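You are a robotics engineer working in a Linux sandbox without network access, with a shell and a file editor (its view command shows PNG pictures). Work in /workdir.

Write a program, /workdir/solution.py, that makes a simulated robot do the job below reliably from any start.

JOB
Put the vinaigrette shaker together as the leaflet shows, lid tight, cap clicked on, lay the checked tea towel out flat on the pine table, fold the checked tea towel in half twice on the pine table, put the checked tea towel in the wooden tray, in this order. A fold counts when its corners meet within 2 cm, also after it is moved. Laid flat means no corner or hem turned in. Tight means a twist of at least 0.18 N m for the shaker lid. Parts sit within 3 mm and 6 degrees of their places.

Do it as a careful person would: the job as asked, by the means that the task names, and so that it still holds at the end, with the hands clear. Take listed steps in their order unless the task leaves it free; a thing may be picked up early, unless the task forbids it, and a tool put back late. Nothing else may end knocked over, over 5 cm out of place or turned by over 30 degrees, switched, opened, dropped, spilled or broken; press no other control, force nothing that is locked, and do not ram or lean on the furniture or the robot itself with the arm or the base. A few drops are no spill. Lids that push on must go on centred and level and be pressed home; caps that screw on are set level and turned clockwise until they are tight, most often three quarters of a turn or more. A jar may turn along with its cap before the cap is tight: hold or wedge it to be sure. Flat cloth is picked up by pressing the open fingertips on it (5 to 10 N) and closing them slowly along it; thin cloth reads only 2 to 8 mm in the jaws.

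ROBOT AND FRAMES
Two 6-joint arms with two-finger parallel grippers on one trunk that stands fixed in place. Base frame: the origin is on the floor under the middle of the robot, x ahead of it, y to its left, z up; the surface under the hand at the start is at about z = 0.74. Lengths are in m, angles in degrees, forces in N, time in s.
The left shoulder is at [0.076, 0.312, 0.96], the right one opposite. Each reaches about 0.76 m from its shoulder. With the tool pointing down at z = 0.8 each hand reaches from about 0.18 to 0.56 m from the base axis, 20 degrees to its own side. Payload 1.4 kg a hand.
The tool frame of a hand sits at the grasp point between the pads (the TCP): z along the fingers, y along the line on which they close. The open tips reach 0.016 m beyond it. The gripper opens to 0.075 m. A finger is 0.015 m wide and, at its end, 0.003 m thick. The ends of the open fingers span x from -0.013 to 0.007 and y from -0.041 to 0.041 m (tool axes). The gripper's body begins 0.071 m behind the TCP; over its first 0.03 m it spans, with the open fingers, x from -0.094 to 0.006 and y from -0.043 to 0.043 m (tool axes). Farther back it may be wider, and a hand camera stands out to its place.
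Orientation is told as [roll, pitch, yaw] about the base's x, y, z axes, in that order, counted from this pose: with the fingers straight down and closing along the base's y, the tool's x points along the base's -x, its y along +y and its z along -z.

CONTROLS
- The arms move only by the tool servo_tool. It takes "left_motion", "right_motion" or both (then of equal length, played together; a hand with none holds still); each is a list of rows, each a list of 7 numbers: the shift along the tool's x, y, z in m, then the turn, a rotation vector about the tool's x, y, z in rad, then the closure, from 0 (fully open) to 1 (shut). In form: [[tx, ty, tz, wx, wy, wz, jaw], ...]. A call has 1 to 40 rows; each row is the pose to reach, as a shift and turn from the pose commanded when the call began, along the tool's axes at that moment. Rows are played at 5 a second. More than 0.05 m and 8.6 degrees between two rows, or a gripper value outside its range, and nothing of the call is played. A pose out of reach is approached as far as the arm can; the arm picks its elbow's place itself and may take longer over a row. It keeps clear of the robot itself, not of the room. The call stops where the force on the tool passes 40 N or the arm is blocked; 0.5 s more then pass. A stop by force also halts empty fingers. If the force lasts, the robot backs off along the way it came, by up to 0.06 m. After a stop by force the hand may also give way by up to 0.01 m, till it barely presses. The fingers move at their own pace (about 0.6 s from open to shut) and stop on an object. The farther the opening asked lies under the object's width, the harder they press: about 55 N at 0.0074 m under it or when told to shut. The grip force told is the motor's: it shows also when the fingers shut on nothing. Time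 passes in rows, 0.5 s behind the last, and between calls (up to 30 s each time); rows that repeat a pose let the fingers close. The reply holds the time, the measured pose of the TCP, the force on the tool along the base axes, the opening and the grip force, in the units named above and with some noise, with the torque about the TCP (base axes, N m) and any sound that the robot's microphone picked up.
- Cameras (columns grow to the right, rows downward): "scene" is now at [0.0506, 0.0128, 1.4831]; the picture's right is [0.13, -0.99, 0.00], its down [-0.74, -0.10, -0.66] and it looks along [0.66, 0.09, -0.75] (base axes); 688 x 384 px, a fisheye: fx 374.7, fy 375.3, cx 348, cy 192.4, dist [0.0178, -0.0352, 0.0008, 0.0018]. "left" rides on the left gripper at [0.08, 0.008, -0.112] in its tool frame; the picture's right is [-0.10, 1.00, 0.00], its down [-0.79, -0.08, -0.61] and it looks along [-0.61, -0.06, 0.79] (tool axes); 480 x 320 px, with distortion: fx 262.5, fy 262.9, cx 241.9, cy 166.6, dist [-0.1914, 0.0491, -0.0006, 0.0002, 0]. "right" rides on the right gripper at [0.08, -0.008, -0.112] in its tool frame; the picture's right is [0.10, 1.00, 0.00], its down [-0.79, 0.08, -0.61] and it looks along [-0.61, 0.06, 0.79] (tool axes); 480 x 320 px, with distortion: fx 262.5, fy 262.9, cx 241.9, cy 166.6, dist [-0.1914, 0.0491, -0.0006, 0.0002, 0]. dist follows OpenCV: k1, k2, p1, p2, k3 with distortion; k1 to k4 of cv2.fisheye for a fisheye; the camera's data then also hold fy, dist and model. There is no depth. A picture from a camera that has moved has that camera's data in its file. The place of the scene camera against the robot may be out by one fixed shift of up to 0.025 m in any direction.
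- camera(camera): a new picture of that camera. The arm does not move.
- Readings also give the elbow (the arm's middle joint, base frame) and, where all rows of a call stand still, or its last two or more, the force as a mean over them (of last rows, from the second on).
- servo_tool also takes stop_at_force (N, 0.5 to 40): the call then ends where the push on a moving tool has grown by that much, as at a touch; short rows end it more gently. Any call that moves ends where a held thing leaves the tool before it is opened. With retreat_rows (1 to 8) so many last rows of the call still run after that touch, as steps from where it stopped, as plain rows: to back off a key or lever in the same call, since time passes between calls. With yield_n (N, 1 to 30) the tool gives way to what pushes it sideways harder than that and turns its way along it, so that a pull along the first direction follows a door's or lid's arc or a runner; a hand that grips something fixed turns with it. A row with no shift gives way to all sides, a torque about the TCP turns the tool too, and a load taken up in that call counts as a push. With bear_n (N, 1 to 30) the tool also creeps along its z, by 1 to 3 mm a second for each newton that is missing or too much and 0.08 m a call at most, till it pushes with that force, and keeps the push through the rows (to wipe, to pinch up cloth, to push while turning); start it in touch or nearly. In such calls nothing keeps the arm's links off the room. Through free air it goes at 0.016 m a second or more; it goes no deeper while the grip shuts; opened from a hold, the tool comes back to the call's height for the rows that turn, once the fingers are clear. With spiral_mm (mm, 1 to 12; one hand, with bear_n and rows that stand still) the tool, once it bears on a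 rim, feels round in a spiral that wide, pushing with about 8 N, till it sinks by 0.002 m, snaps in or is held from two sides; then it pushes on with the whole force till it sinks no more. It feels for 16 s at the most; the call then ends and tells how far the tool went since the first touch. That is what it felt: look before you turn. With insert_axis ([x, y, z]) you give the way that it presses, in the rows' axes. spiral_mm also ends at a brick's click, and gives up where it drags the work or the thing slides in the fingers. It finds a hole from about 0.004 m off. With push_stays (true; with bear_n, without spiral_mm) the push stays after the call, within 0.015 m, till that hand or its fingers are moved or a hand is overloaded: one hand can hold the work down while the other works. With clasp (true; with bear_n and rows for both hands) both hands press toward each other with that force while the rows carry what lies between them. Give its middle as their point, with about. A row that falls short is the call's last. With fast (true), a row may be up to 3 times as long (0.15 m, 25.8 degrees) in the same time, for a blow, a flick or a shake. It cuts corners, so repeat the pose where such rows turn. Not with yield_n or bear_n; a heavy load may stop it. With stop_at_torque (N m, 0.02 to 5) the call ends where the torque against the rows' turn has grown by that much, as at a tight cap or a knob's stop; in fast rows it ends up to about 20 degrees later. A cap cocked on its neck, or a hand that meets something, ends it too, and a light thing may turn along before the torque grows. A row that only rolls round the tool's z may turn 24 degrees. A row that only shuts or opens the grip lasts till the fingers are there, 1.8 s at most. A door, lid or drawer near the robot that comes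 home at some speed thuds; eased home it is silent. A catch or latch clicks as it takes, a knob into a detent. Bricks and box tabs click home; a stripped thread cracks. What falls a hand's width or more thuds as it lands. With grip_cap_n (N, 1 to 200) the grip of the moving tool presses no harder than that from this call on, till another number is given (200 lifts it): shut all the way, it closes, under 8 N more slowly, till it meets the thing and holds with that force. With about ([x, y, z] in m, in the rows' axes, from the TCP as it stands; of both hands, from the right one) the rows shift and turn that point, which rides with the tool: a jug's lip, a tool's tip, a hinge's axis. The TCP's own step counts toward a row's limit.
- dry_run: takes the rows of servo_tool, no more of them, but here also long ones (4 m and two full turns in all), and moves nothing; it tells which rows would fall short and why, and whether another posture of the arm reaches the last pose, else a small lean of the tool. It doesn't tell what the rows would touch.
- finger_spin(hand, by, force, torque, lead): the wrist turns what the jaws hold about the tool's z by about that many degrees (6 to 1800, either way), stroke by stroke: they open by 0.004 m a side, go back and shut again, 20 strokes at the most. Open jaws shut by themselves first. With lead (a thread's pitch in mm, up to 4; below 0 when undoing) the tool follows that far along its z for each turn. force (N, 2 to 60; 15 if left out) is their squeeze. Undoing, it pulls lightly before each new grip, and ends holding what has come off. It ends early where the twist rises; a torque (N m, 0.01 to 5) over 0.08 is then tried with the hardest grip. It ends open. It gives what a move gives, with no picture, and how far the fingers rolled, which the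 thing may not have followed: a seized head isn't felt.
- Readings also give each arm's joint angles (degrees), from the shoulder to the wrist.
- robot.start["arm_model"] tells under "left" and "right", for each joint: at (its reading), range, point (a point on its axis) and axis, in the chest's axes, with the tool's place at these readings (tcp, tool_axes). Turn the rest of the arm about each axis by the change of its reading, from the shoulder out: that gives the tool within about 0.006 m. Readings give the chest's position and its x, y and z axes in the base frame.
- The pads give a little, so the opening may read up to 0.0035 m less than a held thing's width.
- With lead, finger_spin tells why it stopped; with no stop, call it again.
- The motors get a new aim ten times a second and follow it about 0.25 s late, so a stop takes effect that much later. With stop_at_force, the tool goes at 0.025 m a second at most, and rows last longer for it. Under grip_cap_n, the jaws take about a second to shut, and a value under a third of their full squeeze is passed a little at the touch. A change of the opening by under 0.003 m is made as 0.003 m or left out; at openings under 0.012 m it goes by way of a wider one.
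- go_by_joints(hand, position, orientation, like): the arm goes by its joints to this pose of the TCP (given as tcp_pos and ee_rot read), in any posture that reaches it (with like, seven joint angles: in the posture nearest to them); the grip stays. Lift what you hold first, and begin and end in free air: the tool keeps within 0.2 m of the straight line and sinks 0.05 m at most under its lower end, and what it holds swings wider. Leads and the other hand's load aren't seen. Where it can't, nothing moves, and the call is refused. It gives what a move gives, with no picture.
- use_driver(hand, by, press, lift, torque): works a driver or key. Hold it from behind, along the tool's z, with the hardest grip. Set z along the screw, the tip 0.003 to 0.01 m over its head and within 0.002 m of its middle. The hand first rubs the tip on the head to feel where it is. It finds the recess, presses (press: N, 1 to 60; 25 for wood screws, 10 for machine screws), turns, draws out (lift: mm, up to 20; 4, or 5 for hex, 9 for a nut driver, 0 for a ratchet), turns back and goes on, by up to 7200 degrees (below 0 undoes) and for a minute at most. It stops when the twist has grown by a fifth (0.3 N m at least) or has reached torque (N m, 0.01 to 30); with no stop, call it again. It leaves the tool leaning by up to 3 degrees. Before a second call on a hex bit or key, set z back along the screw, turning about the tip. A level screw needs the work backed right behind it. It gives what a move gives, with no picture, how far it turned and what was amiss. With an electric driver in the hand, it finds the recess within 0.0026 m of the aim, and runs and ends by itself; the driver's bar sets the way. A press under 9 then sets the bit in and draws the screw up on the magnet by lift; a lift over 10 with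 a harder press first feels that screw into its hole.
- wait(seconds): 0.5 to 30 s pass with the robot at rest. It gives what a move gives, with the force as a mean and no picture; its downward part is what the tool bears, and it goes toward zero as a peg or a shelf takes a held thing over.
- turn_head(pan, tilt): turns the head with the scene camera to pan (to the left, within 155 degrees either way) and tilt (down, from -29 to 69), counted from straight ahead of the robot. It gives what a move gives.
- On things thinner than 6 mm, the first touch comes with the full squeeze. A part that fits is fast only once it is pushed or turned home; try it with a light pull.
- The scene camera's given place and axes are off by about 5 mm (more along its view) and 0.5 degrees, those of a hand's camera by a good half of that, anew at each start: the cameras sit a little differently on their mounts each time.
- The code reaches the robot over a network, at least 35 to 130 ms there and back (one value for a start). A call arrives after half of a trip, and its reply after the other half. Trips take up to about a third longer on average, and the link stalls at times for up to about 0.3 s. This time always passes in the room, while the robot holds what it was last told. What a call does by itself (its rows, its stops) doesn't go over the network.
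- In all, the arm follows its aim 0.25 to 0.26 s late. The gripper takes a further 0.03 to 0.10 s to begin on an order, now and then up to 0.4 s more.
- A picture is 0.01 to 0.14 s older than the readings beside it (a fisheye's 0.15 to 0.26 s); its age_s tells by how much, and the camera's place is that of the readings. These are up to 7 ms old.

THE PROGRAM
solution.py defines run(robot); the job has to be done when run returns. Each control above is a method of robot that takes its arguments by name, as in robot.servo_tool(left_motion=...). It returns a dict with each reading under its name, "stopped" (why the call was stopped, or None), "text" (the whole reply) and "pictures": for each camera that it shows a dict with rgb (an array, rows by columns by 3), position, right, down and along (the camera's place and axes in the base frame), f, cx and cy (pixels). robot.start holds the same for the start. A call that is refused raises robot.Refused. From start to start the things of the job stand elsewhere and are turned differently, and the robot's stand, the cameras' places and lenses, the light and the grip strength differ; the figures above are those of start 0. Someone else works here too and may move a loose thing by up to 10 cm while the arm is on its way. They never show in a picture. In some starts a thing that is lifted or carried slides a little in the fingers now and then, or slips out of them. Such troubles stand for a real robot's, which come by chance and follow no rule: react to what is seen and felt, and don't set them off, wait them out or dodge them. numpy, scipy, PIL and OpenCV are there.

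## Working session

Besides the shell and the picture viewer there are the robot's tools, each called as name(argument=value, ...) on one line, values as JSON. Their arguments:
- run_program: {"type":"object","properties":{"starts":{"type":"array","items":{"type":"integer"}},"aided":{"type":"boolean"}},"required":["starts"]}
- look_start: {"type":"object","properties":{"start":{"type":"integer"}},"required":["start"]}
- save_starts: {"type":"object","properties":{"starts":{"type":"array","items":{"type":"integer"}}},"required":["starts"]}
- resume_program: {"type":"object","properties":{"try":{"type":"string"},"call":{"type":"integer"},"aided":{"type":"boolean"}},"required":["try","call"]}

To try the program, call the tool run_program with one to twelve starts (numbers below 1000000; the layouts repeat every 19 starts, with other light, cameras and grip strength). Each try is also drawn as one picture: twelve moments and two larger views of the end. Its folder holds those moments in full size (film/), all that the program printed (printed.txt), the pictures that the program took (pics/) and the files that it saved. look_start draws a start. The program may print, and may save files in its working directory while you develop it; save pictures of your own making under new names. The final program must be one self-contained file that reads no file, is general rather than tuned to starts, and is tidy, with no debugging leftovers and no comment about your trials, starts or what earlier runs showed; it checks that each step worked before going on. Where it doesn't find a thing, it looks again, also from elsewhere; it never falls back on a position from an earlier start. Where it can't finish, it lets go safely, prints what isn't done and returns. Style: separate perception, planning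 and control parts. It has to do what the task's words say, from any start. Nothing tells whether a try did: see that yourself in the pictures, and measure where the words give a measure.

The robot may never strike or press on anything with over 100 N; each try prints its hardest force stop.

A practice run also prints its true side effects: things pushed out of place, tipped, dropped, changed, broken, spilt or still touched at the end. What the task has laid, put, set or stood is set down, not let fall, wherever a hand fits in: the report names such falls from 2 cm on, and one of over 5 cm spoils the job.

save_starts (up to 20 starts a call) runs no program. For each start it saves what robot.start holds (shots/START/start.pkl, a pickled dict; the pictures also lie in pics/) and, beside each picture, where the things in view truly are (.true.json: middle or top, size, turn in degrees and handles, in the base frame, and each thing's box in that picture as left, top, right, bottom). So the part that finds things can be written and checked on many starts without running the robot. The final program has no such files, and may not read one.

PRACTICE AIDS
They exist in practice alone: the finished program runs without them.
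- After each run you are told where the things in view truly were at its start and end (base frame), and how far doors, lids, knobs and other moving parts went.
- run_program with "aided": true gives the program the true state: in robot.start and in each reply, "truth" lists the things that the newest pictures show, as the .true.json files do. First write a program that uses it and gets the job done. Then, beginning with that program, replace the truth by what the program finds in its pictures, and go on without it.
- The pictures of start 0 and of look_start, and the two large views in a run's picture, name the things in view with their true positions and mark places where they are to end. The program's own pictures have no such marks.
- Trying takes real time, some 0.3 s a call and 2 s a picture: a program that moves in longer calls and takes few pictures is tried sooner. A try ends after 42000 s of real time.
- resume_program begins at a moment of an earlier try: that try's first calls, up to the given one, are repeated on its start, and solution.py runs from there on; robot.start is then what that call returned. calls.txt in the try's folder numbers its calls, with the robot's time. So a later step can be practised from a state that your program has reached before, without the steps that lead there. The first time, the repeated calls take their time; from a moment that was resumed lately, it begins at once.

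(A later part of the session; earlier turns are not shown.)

```bash
cd /workdir/runs; for r in 105_start{114,117,118,120,123,128,130,132}; do echo == $r; grep -h " hang \| landed \| laid \|stretched" $r/trace.txt | grep -v checkpoint | python3 -c "
import sys,re,numpy as np
def d(c):
    c=np.array(c,float); n=lambda v:np.linalg.norm(v,axis=-1).round().astype(int).tolist(); return str(n(c-np.roll(c,-1,0))+n(c[:2]-c[2:])).replace(',','')
o=[]
for l in sys.stdin:
    w=l.split(None,2); s=w[2].strip()
    if w[1]=='laid':
        if len(o)>1: print(' '.join(o),'=>',s.split()[2],d([[1000*float(v) for v in x.split()] for x in re.findall(r'\[([^\]]+)\]',s)]))
        o=[]
    elif w[1]=='stretched': o=['sp'+s.split()[2][2:5]]
    else: c=eval(s[:s.index(']]')+2]); o.append(w[1]+(str([k for k in range(4) if c[k][2]>200]).replace(', ','') if w[1]=='hang' else '')+d(c))
"; done
```

```text
== 105_start114
sp444 hang[23][479 274 459 289 569 522] landed[496 320 461 335 597 561] => 0.89 [496 312 470 337 603 560]
sp449 hang[01][468 336 483 287 564 569] landed[467 336 493 327 602 564] => 0.93 [474 339 492 322 600 570]
sp457 hang[23][485 283 445 267 570 507] landed[485 334 477 307 594 562] => 0.9 [486 351 488 301 608 561]
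== 105_start117
sp459 hang[01][478 266 470 272 558 529] landed[483 322 470 304 571 569] => 0.91 [490 321 472 308 581 568]
sp444 hang[23][487 316 457 346 586 566] landed[494 339 442 324 588 557] => 0.97 [494 336 469 340 606 569]
sp467 hang[01][475 271 465 247 550 523] landed[477 325 473 326 591 560] => 0.94 [487 334 473 331 596 571]
== 105_start118
sp462 hang[01][464 266 486 307 584 523] landed[477 333 493 343 605 577] => 0.98 [495 349 490 351 612 596]
sp449 hang[23][488 296 478 338 576 579] landed[497 332 473 338 601 577] => 0.94 [496 342 463 351 601 582]
== 105_start120
sp459 hang[01][478 317 481 300 574 565] landed[479 161 452 347 506 537] => 0.78 [469 186 452 347 514 538]
sp460 hang[][469 179 455 334 512 532] landed[479 287 494 290 577 554] => 0.77 [473 299 494 286 577 554]
sp450 hang[23][489 301 485 316 578 575] landed[467 328 478 331 593 559] => 0.9 [467 334 477 331 591 563]
== 105_start123
sp459 hang[01][478 332 481 286 576 563] landed[473 333 496 342 608 572] => 0.98 [485 350 495 353 612 594]
== 105_start128
sp436 hang[01][454 326 435 232 566 473] landed[451 311 446 205 566 457] => 0.69 [469 340 451 177 552 487]
sp469 hang[01][501 328 487 316 584 593] landed[494 326 495 339 600 592] => 0.95 [484 339 496 340 600 592]
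== 105_start130
sp463 hang[01][476 302 487 298 580 555] landed[473 328 492 310 594 562] => 0.93 [485 340 492 322 603 576]
sp439 hang[23][477 294 460 284 545 556] landed[495 354 469 295 594 565] => 0.92 [494 351 483 306 605 571]
sp448 hang[01][482 280 486 290 579 543] landed[481 332 492 300 585 575] => 0.92 [479 345 491 320 594 581]
== 105_start132
sp46 hang[01][484 347 484 304 566 597] landed[486 332 495 326 588 593] => 0.96 [481 352 489 335 594 594]
sp463 hang[01][473 318 486 297 561 576] landed[463 339 489 289 566 573] => 0.97 [486 342 490 316 593 583]
sp494 hang[23][486 347 470 288 590 554] landed[490 348 490 301 597 577] => 0.96 [486 349 470 300 589 564]
```

```bash
cd /workdir/runs; ls -la 10[1-3]*/log.pkl | awk '{print $5,$9}' | tr '\n' ' '; ls 105_start114 105_start114/film 105_start114/pics | tr '\n' ' ' | cut -c1-900; grep -h "flat?" 105*/trace.txt | tr -d , | cut -c1-170
```

```text
7705347 101_start62/log.pkl 4899653 102_start62/log.pkl 39642695 103_start79/log.pkl 105_start114: calls.txt film.png printed.txt solution.py trace.txt 
[693] flat? 81 [360 477] 31 [0 1 1 1] 0 238 sides [496 312 470 337] diag [603 560] open 0.89 top 0.763
[742] flat? 102 [361 500] 19 [1 0 0 1] 1 236 sides [474 339 492 322] diag [600 570] open 0.93 top 0.762
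[779] flat? 92 [363 494] 10 [1 0 0 0] 3 230 sides [486 351 488 301] diag [608 561] open 0.9 top 0.76
[380] flat? 90 [342 502] 13 [0 1 1 1] 1 236 sides [490 321 472 308] diag [581 568] open 0.91 top 0.76
[414] flat? 112 [363 501] 18 [1 1 0 1] 4 238 sides [494 336 469 340] diag [606 569] open 0.97 top 0.765
[470] flat? 107 [364 503] 14 [1 1 1 0] 1 230 sides [487 334 473 331] diag [596 571] open 0.94 top 0.764
[599] flat? 111 [359 501] 12 [1 1 1 1] 3 223 sides [495 349 490 351] diag [612 596] open 0.98 top 0.749
[660] flat? 102 [361 499] 16 [1 0 0 1] 3 236 sides [496 342 463 351] diag [601 582] open 0.94 top 0.758
[348] flat? 74 [360 462] 55 [1 1 0 1] 1 239 sides [469 186 452 347] diag [514 538] open 0.78 top 0.803
[383] flat? 70 [298 502] 22 [0 1 1 0 0] -4 259 sides [473 299 494 286] diag [577 554] open 0.77 top 0.794
[432] flat? 82 [364 490] 29 [0 1 0 0 1 0 0 0] -1 239 sides [467 334 477 331] diag [591 563] open 0.9 top 0.793
[451] flat? 114 [364 502] 7 [1 1 1 1] -4 234 sides [485 350 495 353] diag [612 594] open 0.98 top 0.754
[528] flat? 115 [359 493] 12 [1 1 0 0] 3 225 sides [484 339 496 340] diag [600 592] open 0.95 top 0.754
[387] flat? 107 [352 500] 17 [0 1 1 1] -2 242 sides [485 340 492 322] diag [603 576] open 0.93 top 0.758
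[437] flat? 99 [338 500] 23 [1 0 0 1] 3 248 sides [494 351 483 306] diag [605 571] open 0.92 top 0.757
[507] flat? 96 [339 500] 14 [0 0 0 0] 0 241 sides [479 345 491 320] diag [594 581] open 0.92 top 0.756
[911] flat? 112 [362 501] 25 [1 0 1 0 0] 2 222 sides [481 352 489 335] diag [594 594] open 0.96 top 0.76
[985] flat? 112 [363 501] 29 [1 1 1 0 1] 4 228 sides [486 342 490 316] diag [593 583] open 0.97 top 0.759
[1026] flat? 108 [361 501] 27 [1 0 1 0 0] 0 234 sides [486 349 470 300] diag [589 564] open 0.96 top 0.764ls: cannot access '105_start114/film': No such file or directory
ls: cannot access '105_start114/pics': No such file or directory
```

```bash
cd /workdir/dev; grep -v "settle\|carry\|checkpoint" ../runs/103_start79/trace.txt | grep " hang \| landed \| laid \| flat? \| fold" | cut -c1-170; python3 - <<'E'
from env import *
from v9 import mark
L=load_log('103_start79'); ims=[]
for l in L['lines']:
    w=l.split(' ')
    if len(w)>1 and w[1] in('hang','landed','laid'):
        n=int(l[1:l.index(']')]); vs=[v for v in L['views'] if v.call<=n][-(2 if w[1]=='landed' else 1):]
        for v in vs:
            im=cv2.resize(mark(v)[30:370,90:600] if v.fisheye else mark(v),(510,340),interpolation=cv2.INTER_CUBIC); cv2.putText(im,f'{v.call} {w[1]}',(4,20),0,0.7,(255,255,0),2); ims.append(im)
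show(ims[-12:],4,0.9)
E
```

```text
[290] laid 0 open 0.38 top 0.786 [0.375 0.011 0.741] [0.357 0.237 0.748] [0.399 0.128 0.741] [ 0.324 -0.264  0.741]
[323] laid 1 open 0.34 top 0.805 [ 0.497 -0.223  0.763] [ 0.421 -0.051  0.741] [0.5   0.119 0.746] [ 0.36  -0.263  0.741]
[343] laid 2 open 0.16 top 0.827 [ 0.393 -0.307  0.741] [ 0.375 -0.299  0.741] [ 0.419 -0.411  0.746] [ 0.339 -0.302  0.742]
    S=job.spread(rounds); mark('flat',job); folds(other(job,Folder),S); stow(other(job,Stower))
```

View /workdir/view/a.png

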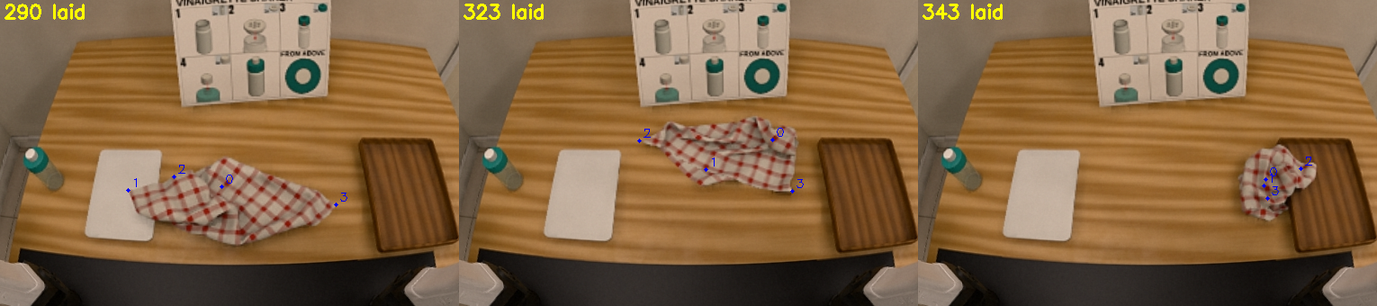

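```bash
cd /workdir/runs; for r in 105_start{114,130}; do echo == $r; grep -h " hang \| landed \| laid \| pinched \| level " $r/trace.txt | grep -v checkpoint | tail -22 | head -14 | tr -d , | cut -c1-190; done; python3 - <<'E'
import cv2
a=[cv2.imread(f'/workdir/runs/105_start{k}/film.png') for k in (114,130,132,118)]
print([x.shape for x in a])
E
```

```text
== 105_start114
[693] laid 1 open 0.89 top 0.763 [0.581 0.179 0.741] [ 0.546 -0.316  0.741] [ 0.234 -0.314  0.752] [0.245 0.156 0.747]
[703] level [[2 4] [-20 -3]]
[707] pinched [('left' 0.0026 51 16 'holds c0 at [16. 18. -1.]') ('right' 0.0 -54 2 'holds c1 at [ 25. -16.  -7.]')]
[718] level [[-21 -11 -6]]
[721] pinched [('right' 0.002 -47 1 'holds c1 at [ 24. -21.   8.]')]
[729] hang [[238 155 362] [221 -312 391] [216 -318 55] [181 163 81]] []
[732] landed [[592 155 22] [578 -312 22] [243 -335 1] [265 157 7]] [([11 3 14] {0: [18 13 2]}) ([-6 12 -7] {1: [21 -15 16]})]
[742] laid 2 open 0.93 top 0.762 [0.59  0.155 0.742] [ 0.583 -0.319  0.741] [ 0.244 -0.335  0.741] [0.268 0.156 0.747]
[754] level [[-25 -15 -12 7 -1] [16 10 7 11 -1]]
[758] pinched [('left' 0.0017 -48 15 'holds c3 at [-7. 22. -3.]') ('right' 0.002 47 26 'holds c2 at [ -8.  -6. -10.]')]
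[767] hang [[611 181 89] [618 -304 80] [581 -320 360] [585 125 349]] []
[770] landed [[551 182 2] [570 -303 1] [237 -322 9] [245 155 7]] [([4 -6 0] {3: [-10 18 -2]}) ([-7 -4 -3] {2: [-8 -4 -9]})]
[779] laid 3 open 0.9 top 0.76 [0.549 0.182 0.742] [ 0.572 -0.303  0.742] [ 0.222 -0.331  0.741] [0.249 0.156 0.748]
[790] level [[-18 -1]]
== 105_start130
[387] laid 1 open 0.93 top 0.758 [ 0.224 -0.366  0.751] [0.247 0.118 0.749] [0.587 0.116 0.741] [ 0.546 -0.374  0.741]
[396] level [[1] [-2]]
[400] pinched [('left' 0.0018 46 41 'holds c2 at [21. 21.  7.]') ('right' 0.0 -49 6 'holds c3 at [  2. -23.   1.]')]
[414] level [[20 14 9 11 -11 -8]]
[417] pinched [('right' 0.0021 -47 34 'holds c3 at [  6. -16.  10.]')]
[424] hang [[164 -372 77] [169 104 43] [220 106 333] [198 -353 358]] []
[427] landed [[274 -411 5] [241 83 12] [595 89 22] [567 -379 16]] [([2 -5 7] {2: [22 15 8]}) ([5 -7 2] {3: [7 -12 9]})]
[437] laid 2 open 0.92 top 0.757 [ 0.272 -0.411  0.749] [0.24  0.082 0.753] [0.59  0.104 0.742] [ 0.576 -0.379  0.744]
[449] level [[21 17 17 8] [18 9 8 6]]
[453] pinched [('left' 0.0 -49 17 'holds c1 at [-32.   5.  -8.]') ('right' 0.0023 54 8 'holds c0 at [ -8. -17.  17.]')]
[471] level [[23 15 16 15 14 13 17 18 14]]
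[474] pinched [('left' 0.0 -39 17 'holds c1 at [-20.  24.   3.]')]
[484] level [[-17 -6]]
[487] pinched [('left' 0.0026 -68 2 'holds c1 at [-21.  27.  -1.]')]
[(1000, 1280, 3), (1000, 1280, 3), (1000, 1280, 3), (1000, 1280, 3)]
```

View /workdir/runs/105_start132/film.png

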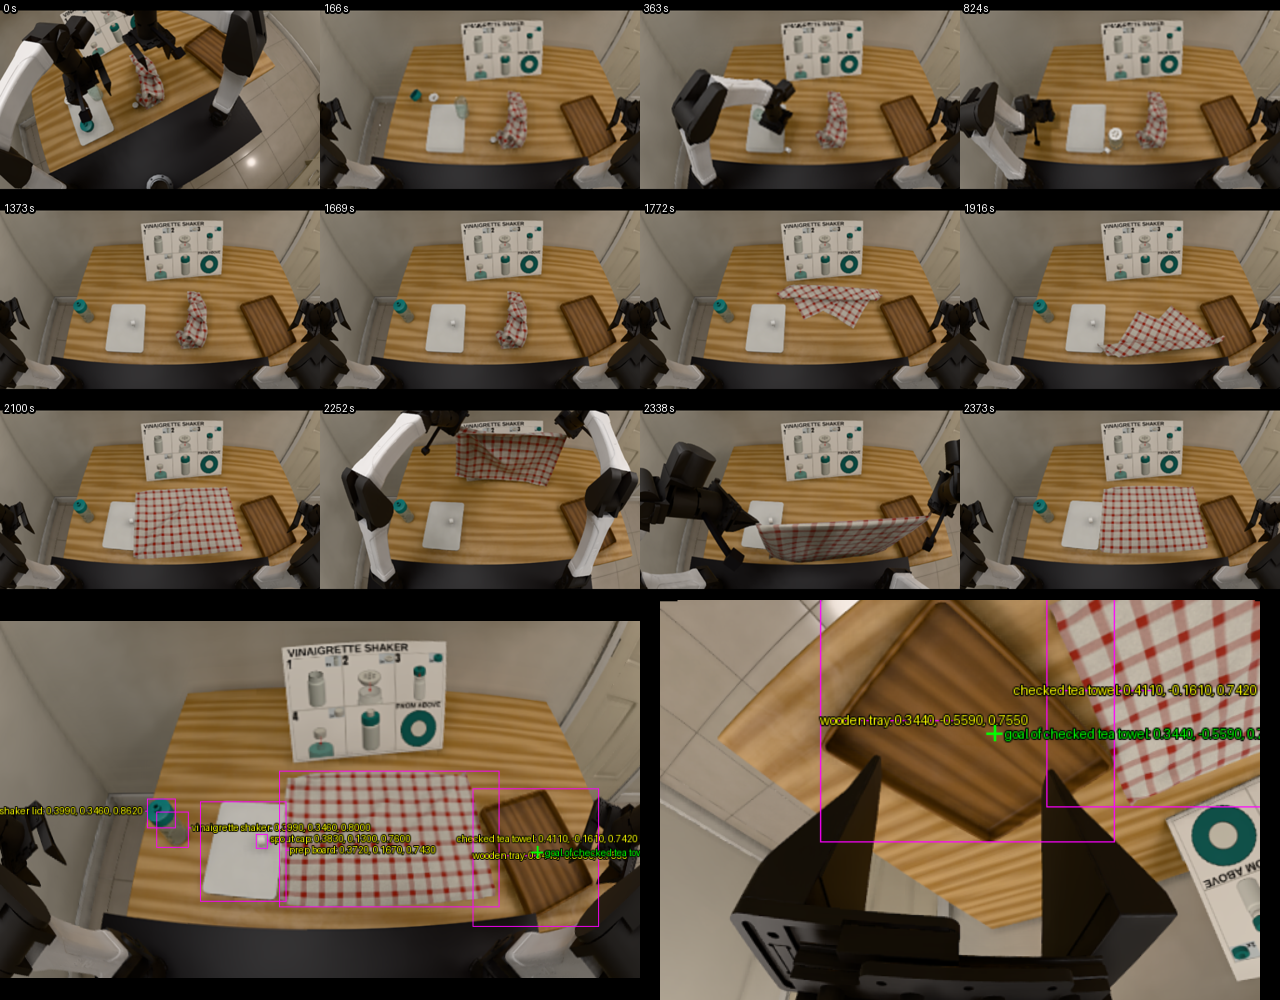

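```bash
cd /workdir/runs; tail -22 105_start128/trace.txt | cut -c1-330; grep -c . 105_start128/calls.txt; tail -3 105_start128/calls.txt | cut -c1-200; cd ../dev; cat src/23_layout.py
```

```text
[525] aim left [ 0.4  1.  -4.7  1.5  0.4  0.1]
[526] aim left [ 0.1  1.  -3.1  2.3 -0.2  0.5]
[528] laid 3 open 0.95 top 0.754 [0.564 0.124 0.748] [ 0.582 -0.36   0.743] [ 0.244 -0.384  0.741] [0.224 0.112 0.741]
[528] checkpoint laid3
[528] flat? 115 [359, 493] 12 [1, 1, 0, 0] 3 225 sides [484, 339, 496, 340] diag [600, 592] open 0.95 top 0.754
[528] checkpoint flat
[530] ridge left [-1, -6, 0] 0
[531] aim left [ 0.4  0.2  4.1 -2.3  1.5 -0.5]
[531] settle [(12.3)]
[532] settle [(3.5)]
[533] settle [(1.2)]
[535]    > left hand out of reach, approached as far as the arm can: row 2 (row 2: the arm would meet the robot's body; short by 0.009 m and 1.0 degrees)
[536]    > left hand out of reach, approached as far as the arm can: row 1 (row 1: the arm would meet the robot's body; short by 0.023 m and 5.0 degrees)
[536] play(tracks, **options)
           ~~~~~~~~~^^^^^^^^^^^^^^^^^^^
  File "solution.py", line 1957, in play
    if self._servo(list(batch), motions, options):
       ~~~~~~~~~~~^^^^^^^^^^^^^^^^^^^^^^^^^^^^^^^
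  File "solution.py", line 1975, in _servo
    raise Trouble("the arm fell short of its way")
<run_path>.Trouble: the arm fell short of its way

536
534 1184.4 s servo_tool
535 1185.3 s servo_tool
536 1186.1 s servo_tool


def largest_piece(mask, weight=None):
    labels, count = ndimage.label(mask)
    if not count:
        return mask
    return labels == 1 + np.argmax(ndimage.sum(mask if weight is None else weight, labels, range(1, count + 1)))


def convex_hull(mask):
    hull = np.zeros(mask.shape, np.uint8)
    if mask.any():
        cv2.fillConvexPoly(hull, cv2.convexHull(cv2.findNonZero(mask.astype(np.uint8))), 1)
    return hull > 0


def towel_mask(view, grid, white_ground, board=None, z=TABLE + 0.002):
    """The cells that the towel covers.

    Over `white_ground` only its red tells it from the rest; over the cells of the `board`, its warmer white too.
    """
    colours, reach = Colours(view), round(0.016 / grid.cell)
    lit = view.from_above((colours.brightness > 0.2).astype(np.float32), grid, z) > 0.9
    cloth, red, blue = (view.from_above(cue, grid, z) for cue in (colours.cloth, colours.red, colours.blue))
    checks = lit & (cloth > 0.55) & (red > 0.075)
    body = grown(grown(checks, reach), -reach)
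    body = largest_piece(grown(grown(body, -1), 1))
    if board is not None and (board & lit & ~grown(body, reach)).sum() > 50 and body.any():
        levels = np.median(blue[board & lit & ~grown(body, reach)]), np.percentile(blue[body], 90)
        white_ground = white_ground & ~(board & (blue < np.mean(levels)) & (levels[0] > levels[1] + 0.07))
    mask = body | lit & (cloth > 0.55) & (red > -0.06) & grown(body, 2 * reach) & ~white_ground
    return ndimage.binary_fill_holes(largest_piece(grown(grown(mask, -2), 2) | body, body))


class Layout:
    """What stays put on the table, as maps on the WORKTOP grid."""

    def __init__(self, view, board, tray):
        self.board, self.tray = board, tray
        colours, points = Colours(view), WORKTOP.points(TABLE)
        cloth = view.from_above(colours.cloth, WORKTOP)
        lit = view.from_above(colours.brightness, WORKTOP) > 0.35
        pine = grown(grown(lit & (cloth < 0.45), -3), 3)
        rows = pine[(points[:, 0, 0] > 0.2) & (points[:, 0, 0] < 0.6)].mean(0) > 0.15
        self.table = convex_hull(np.tile(rows, (len(points), 1)))
        on_board = board.distance(points) < 0.008
        towel = towel_mask(view, WORKTOP, on_board | (points[..., 0] > 0.6))
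        paper = grown(grown(lit & (cloth > 0.7) & self.table & (points[..., 0] > 0.56) & ~grown(towel, 1), -9), 9)
        self.leaflet = convex_hull(largest_piece(paper)) if paper.sum() > 300 else points[..., 0] > 0.62
        self.leaflet = convex_hull(self.leaflet | np.roll(self.leaflet, 2, 0) & (points[..., 0] > 0.6))
        self.heap = towel_mask(view, WORKTOP, np.ones(WORKTOP.shape, bool))
        self.bare = self.table & ~self.leaflet & (tray.distance(points) > 0)
        self.bare[[0, -1]] = self.bare[:, [0, -1]] = False
        self.heights = np.maximum.reduce([
            BOARD_HEIGHT * (board.distance(points) < 0),
            TRAY_HEIGHT * (abs(tray.distance(points) + 0.003) < 0.008),
            np.minimum(3.2 * WORKTOP.cell * ndimage.distance_transform_edt(self.leaflet) + 0.03, 0.27) * self.leaflet])

    @staticmethod
    def at(points, image):
        """The values of a WORKTOP map under these points."""
        cells = np.moveaxis(WORKTOP.cells(points), -1, 0)
        return ndimage.map_coordinates(image.astype(np.float32), cells, order=0, mode="nearest")

    def towel(self, view, grid):
        points = grid.points(0)
        edge = self.board.distance(points)
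        white = (edge < 0.005) | (self.at(points, grown(self.leaflet, 1) | ~self.table) > 0)
        return towel_mask(view, grid, white, edge < -0.004)
```

```bash
cd /workdir/dev; rm -rf src_bak_108; cp -r src src_bak_108; python3 - <<'E'
from ed import *
f='30_planning.py'
sub(f,'''def awkwardness(arm, pose, room, gap, rise=0.04):
    """The cost of a pose that is come at from above; infinite where it can't be used."""''','''def awkwardness(arm, pose, room, gap, rise=0.04, sink=0.0):
    """The cost of a pose that is come at from above, and aimed under by `sink` to press; infinite where it can't be used."""''')
sub(f,'''    spare = body_gap(arm, q)
''','''    spare = body_gaps(arm.chain.balls(q) - UP * sink).min()
''')
sub(f,'''def body_gap(arm, q):
    return body_gaps(arm.chain.balls(q)).min()


''','')
sub('/workdir/dev/fake.py','def guard_play','def body_gap(arm,q): return body_gaps(arm.chain.balls(q)).min()\ndef guard_play')
f='32_cloth_planning.py'
sub(f,'USUAL_TOWEL, NEAREST_HEM = (0.34, 0.48), 0.232','USUAL_TOWEL, NEAREST_HEM = (0.35, 0.49), 0.225\nPRESS_DEPTH = 0.025')
sub(f,'awkwardness(arm, pose, room, gap)\n        if cost','awkwardness(arm, pose, room, gap, sink=PRESS_DEPTH)\n        if cost')
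sub(f,'''    return best((((lean - pitch) / leeway) ** 2 + 0.5 * awkwardness(arm, pose, room, gap), pose) for lean, pose in poses)''',
'''    return best((((lean - pitch) / leeway) ** 2 + 0.5 * awkwardness(arm, pose, room, gap, sink=PRESS_DEPTH), pose) for lean, pose in poses)''')
cut(f,'def laying(',None,'''def laying(drop, drag, doubt=0.02, floor=0.008):
    """The (distance from the end, height) stations of hands that lay out cloth which hangs `drop` below them.

    They glide in at a shallow angle, so that the table draws the hem out instead of turning it under,
    and then go `drag` farther than the cloth is long, so that it stays taut.
    """
    glide = [(-4 * doubt - 0.005, drop + doubt), (-4 * doubt, drop + doubt - 0.01), (0, drop - doubt - 0.01)]
    stations = [(ahead - drop - drag, height) for ahead, height in glide]
    for height in np.arange(drop - doubt - 0.035, floor + 0.017, -0.025):
        ahead = -drag * math.sqrt(height / drop) - draping(height, 0.4 * (drop - height))
        stations.append((max(ahead, stations[-1][0]), height))
    return stations + [(0, floor)]
''')
E
cat > h1.py <<'E'
from fake import *
for run,cp in (('105_start123','flat'),('105_start117','laid2')):
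  for x in (0.195,0.205,0.215,0.225,0.24):
    for y in (-0.05,-0.16):
        rig=FakeRig(run,cp); layout,parts=rig.extra[:2]; job=Folder(rig,layout,parts.values()); L,R=rig.arms
        pl=plan_ridge(L,vec(x+0.012,y,TABLE),0,job.room,0.056,0,22); pr=plan_ridge(R,vec(x+0.35-0.012,y,TABLE),180,job.room,0.056,0,22)
        if pl is None or pr is None: print(x,y,'none',pl is None,pr is None); continue
        L.goal=L.joints_for(pl); g0=arm_gap(rig.arms,{R:pr}); gw=giving_way(rig.arms,L,R,[pr,overhead(R,pr,pr.p[2]+0.065)])
        print(x,y,'L',lean_of(pl).round(),round(yaw_of(pl)),mm(body_gaps(L.chain.balls(L.goal)-UP*0.025).min()),'R',lean_of(pr).round(),'gap',mm(g0),mm(arm_gap(rig.arms,{L:gw,R:pr})),lean_of(gw).round(),mm(gw.to_base(TIPS)-pl.to_base(TIPS)))
E
python3 h1.py
```

```text
0.195 -0.05 L [-36.   0.   0.] 0 12 R [15. -0.  0.] gap -10 34 [-17.  -8.   0.] [0, 0, 0]
0.195 -0.16 none True False
0.205 -0.05 L [-36.   0.   0.] 0 21 R [18. -0.  0.] gap -13 35 [-13.  -8.   0.] [0, 0, 0]
0.205 -0.16 none True False
0.215 -0.05 L [-33.   0.   0.] 0 23 R [21. -0.  0.] gap -8 32 [-12.  -8.   0.] [0, 0, 0]
0.215 -0.16 L [-27.   0.   0.] 180 -1 R [ 9. -0.  0.] gap -26 32 [-31. -19.   0.] [0, 0, 0]
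0.225 -0.05 L [-30.   0.   0.] 0 25 R [21. -0.  0.] gap -14 32 [-12.  -9.   0.] [0, 0, 0]
0.225 -0.16 L [-24.   0.   0.] 180 5 R [12. -0.  0.] gap -24 40 [-28. -20.   0.] [0, 0, 0]
0.24 -0.05 L [-27.   0.   0.] 0 31 R [24. -0.  0.] gap -21 33 [-11. -11.   0.] [0, 0, 0]
0.24 -0.16 L [-21.   0.   0.] 180 15 R [18. -0.  0.] gap -18 36 [-19. -16.   0.] [0, 0, 0]
0.195 -0.05 L [-39.   0.   0.] 0 14 R [18. -0.  0.] gap -13 32 [-17.  -9.   0.] [0, 0, 0]
0.195 -0.16 none True False
0.205 -0.05 L [-36.   0.   0.] 0 16 R [21. -0.  0.] gap -6 34 [-15.  -9.   0.] [0, 0, 0]
0.205 -0.16 none True False
0.215 -0.05 L [-36.   0.   0.] 0 25 R [24. -0.  0.] gap -10 32 [-14.  -9.   0.] [0, 0, 0]
0.215 -0.16 none True False
0.225 -0.05 L [-33.   0.   0.] 0 27 R [24. -0.  0.] gap -17 31 [-13. -10.   0.] [0, 0, 0]
0.225 -0.16 none True False
0.24 -0.05 L [-27.   0.   0.] 0 26 R [27. -0.  0.] gap -26 32 [-13. -12.   0.] [0, 0, 0]
0.24 -0.16 L [-15.   0.   0.] 180 -3 R [18. -0.  0.] gap -15 49 [-22. -21.   0.] [0, 0, 0]
```

```bash
cd /workdir/dev; python3 - <<'E'
from ed import *
sub('30_planning.py','6 * max(1 - spare / 0.03, 0)','6 * max(1 - spare / (0.03 - 0.7 * sink), 0)')
E
ls ../shots/14 ../shots/14/pics; python3 -c "
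import json,glob
for f in glob.glob('/workdir/shots/14/pics/*scene*.true.json'):
    for t in json.load(open(f)): print(str(t)[:260])
"; grep -n "class Slab" -A42 src/20_view.py; grep -n "BOARD_\w* *[,=]\|TRAY_\w* *[,=]" src/20_view.py
```

```text
../shots/14:
pics
start.pkl

../shots/14/pics:
000_left.json
000_left.png
000_left.true.json
000_right.json
000_right.png
000_right.true.json
000_scene.json
000_scene.png
000_scene.true.json
time_s
things
164:class Slab:
165-    """A rectangular thing on the table; yaw is the bearing of its length."""
166-    centre: np.ndarray
167-    yaw: float
168-    size: tuple
169-
170-    @property
171-    def axes(self):
172-        return np.array([heading(self.yaw)[:2], heading(self.yaw + 90)[:2]])
173-
174-    def at(self, along, across, z=TABLE):
175-        """The point that lies so far from the centre, along the length and to the left of it."""
176-        return vec(self.centre + (along, across) @ self.axes, z)
177-
178-    def corners(self):
179-        return self.centre + np.array([[-1, -1], [1, -1], [1, 1], [-1, 1]]) * self.size / 2 @ self.axes
180-
181-    def distance(self, points):
182-        """The level distance of points from the outline, negative inside."""
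183-        beyond = abs((np.asarray(points)[..., :2] - self.centre) @ self.axes.T) - np.divide(self.size, 2)
184-        return norm(np.maximum(beyond, 0)) + np.minimum(beyond.max(-1), 0)
185-
186-    def outline(self, spacing, inset=0.0):
187-        """Points along the four sides, less an inset at the corners, with their outward normals."""
188-        corners, points, normals = self.corners(), [], []
189-        for a, b in zip(corners, np.roll(corners, -1, 0)):
190-            along = unit(b - a)
191-            steps = np.linspace(inset, norm(b - a) - inset, int(norm(b - a) / spacing + 0.01))
192-            points.append(a + steps[:, None] * along)
193-            normals.append(np.tile((along[1], -along[0]), (len(steps), 1)))
194-        return np.vstack(points), np.vstack(normals)
195-
196-
197-def best_rectangle(inside, around, grid, size, yaws):
198-    """The rectangle that is best filled by one map and ringed by another, with its score."""
199-    span = int(norm(vec(size)) / 2 / grid.cell) + 6
200-    offsets = (np.indices((2 * span + 1,) * 2).transpose(1, 2, 0) - span) * grid.cell
201-    best = (-np.inf, None)
202-    for yaw in yaws:
203-        distance = Slab(np.zeros(2), yaw, size).distance(offsets)
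204-        score = 0
205-        for image, zone in ((inside, (distance < 0) & (distance > -0.03)), (around, (distance > 0) & (distance < 0.016))):
206-            score = score + cv2.filter2D(image.astype(np.float32), -1, (zone / zone.sum()).astype(np.float32),
214:BOARD_SIZE, BOARD_HEIGHT = (0.24, 0.17), 0.007
215:TRAY_SIZE, TRAY_HEIGHT, TRAY_FLOOR = (0.305, 0.235), 0.03, 0.005
223:    score, board = best_rectangle(lit * (pale > 0.6), lit * (pale < 0.4), WORKTOP, BOARD_SIZE, range(-90, 90, 3))
236:    lengthwise, crosswise = (best_rectangle(inside, outside, WORKTOP, TRAY_SIZE, range(first, first + 90, 2)) for first in (-45, 45))
```

```bash
cd /workdir/dev; cat > h2.py <<'E'
from fake import *
import copy
def things(k):
    T={}
    for f in glob.glob(f'/workdir/shots/{k}/pics/*.true.json'):
        for t in json.load(open(f))['things']: T[t['name']]=t
    return T
rig=FakeRig('105_start123','flat'); base,parts=rig.extra[:2]; L,R=rig.arms
def layout_of(k):
    T=things(k); lay=copy.copy(base); pts=WORKTOP.points(TABLE)
    if 'prep board' not in T or 'wooden tray' not in T: return None
    b,t=T['prep board'],T['wooden tray']
    lay.board=Slab(vec(b['centre'][:2]),wrap(b['yaw']+90*(b['size'][0]<b['size'][1]),180),BOARD_SIZE); lay.tray=Slab(vec(t['centre'][:2]),wrap(t['yaw'],90),TRAY_SIZE)
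    lay.heights=np.maximum.reduce([BOARD_HEIGHT*(lay.board.distance(pts)<0),TRAY_HEIGHT*(abs(lay.tray.distance(pts)+0.003)<0.008),base.heights*base.leaflet]); return lay
if __name__=='__main__':
  for k in range(19):
    lay=layout_of(k)
    if lay is None: print(k,'-',list(things(k))); continue
    s=plan_spread(lay); room=Room(lay,[],False); pl=plan_ridge(L,s.at(-0.163,0),s.yaw,room,0.056,0,22); pr=plan_ridge(R,s.at(0.163,0),s.yaw+180,room,0.056,0,22)
    print(k,'lane',mm(lane(lay)),'tray',mm(lay.tray.centre),round(lay.tray.yaw),'board',round(lay.board.yaw),'y',mm(s.centre[1]),s.yaw,'clear',[mm(s.distance(x.outline(0.005)[0]).min()) for x in (lay.tray,lay.board)],pl and (lean_of(pl)[0].round(),round(yaw_of(pl))),pr and lean_of(pr)[0].round())
E
python3 h2.py | sed 's/np.float64//'
```

```text
0 lane [-347, 161] tray [347, -467] -1 board -2 y -75 -2 clear [29, -7] ((-24.0), -2) 21.0
1 lane [-295, 166] tray [325, -437] -10 board -7 y -45 -6 clear [26, -24] ((-24.0), -6) 21.0
2 lane [-226, 208] tray [325, -364] -8 board -3 y 20 -6 clear [23, -59] ((-24.0), -6) 30.0
3 lane [-351, 165] tray [350, -468] 0 board 0 y -80 0 clear [26, 0] ((-24.0), 0) 21.0
4 - ['vinaigrette shaker', 'strainer insert', 'shaker lid', 'spout cap', 'checked tea towel', 'pine table', 'linen tray', 'prep board']
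5 - ['vinaigrette shaker', 'strainer insert', 'shaker lid', 'spout cap', 'checked tea towel', 'pine table', 'linen tray', 'prep board']
6 lane [-329, 183] tray [353, -488] -18 board -7 y -65 -4 clear [30, 6] ((-24.0), -4) 21.0
7 lane [-270, 177] tray [331, -417] -12 board -10 y -25 -6 clear [20, -43] ((-24.0), -6) 24.0
8 - ['vinaigrette shaker', 'strainer insert', 'shaker lid', 'spout cap', 'checked tea towel', 'pine table', 'linen tray', 'prep board']
9 lane [-246, 240] tray [328, -369] -2 board -7 y 15 -2 clear [24, -18] ((-24.0), -2) 33.0
10 lane [-365, 165] tray [348, -493] 4 board 0 y -90 0 clear [30, 10] ((-24.0), 0) 18.0
11 - ['vinaigrette shaker', 'strainer insert', 'shaker lid', 'spout cap', 'checked tea towel', 'pine table', 'linen tray', 'prep board']
12 lane [-320, 164] tray [352, -455] 7 board -1 y -50 0 clear [25, -31] ((-24.0), 0) 24.0
13 lane [-238, 265] tray [329, -378] 9 board 0 y 35 0 clear [28, -15] ((-24.0), 0) 36.0
14 lane [-390, 94] tray [320, -508] 0 board -3 y -120 0 clear [26, -31] ((-21.0), 0) 15.0
15 lane [-340, 168] tray [357, -484] 11 board 11 y -70 4 clear [29, 3] ((-24.0), 4) 21.0
16 lane [-410, 65] tray [335, -552] 10 board -1 y -140 0 clear [25, -40] ((-21.0), 180) 15.0
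17 lane [-299, 165] tray [349, -450] 14 board 0 y -30 0 clear [24, -50] ((-24.0), 0) 27.0
18 lane [-407, 65] tray [344, -560] 15 board 0 y -140 0 clear [22, -40] ((-21.0), 180) 15.0
```

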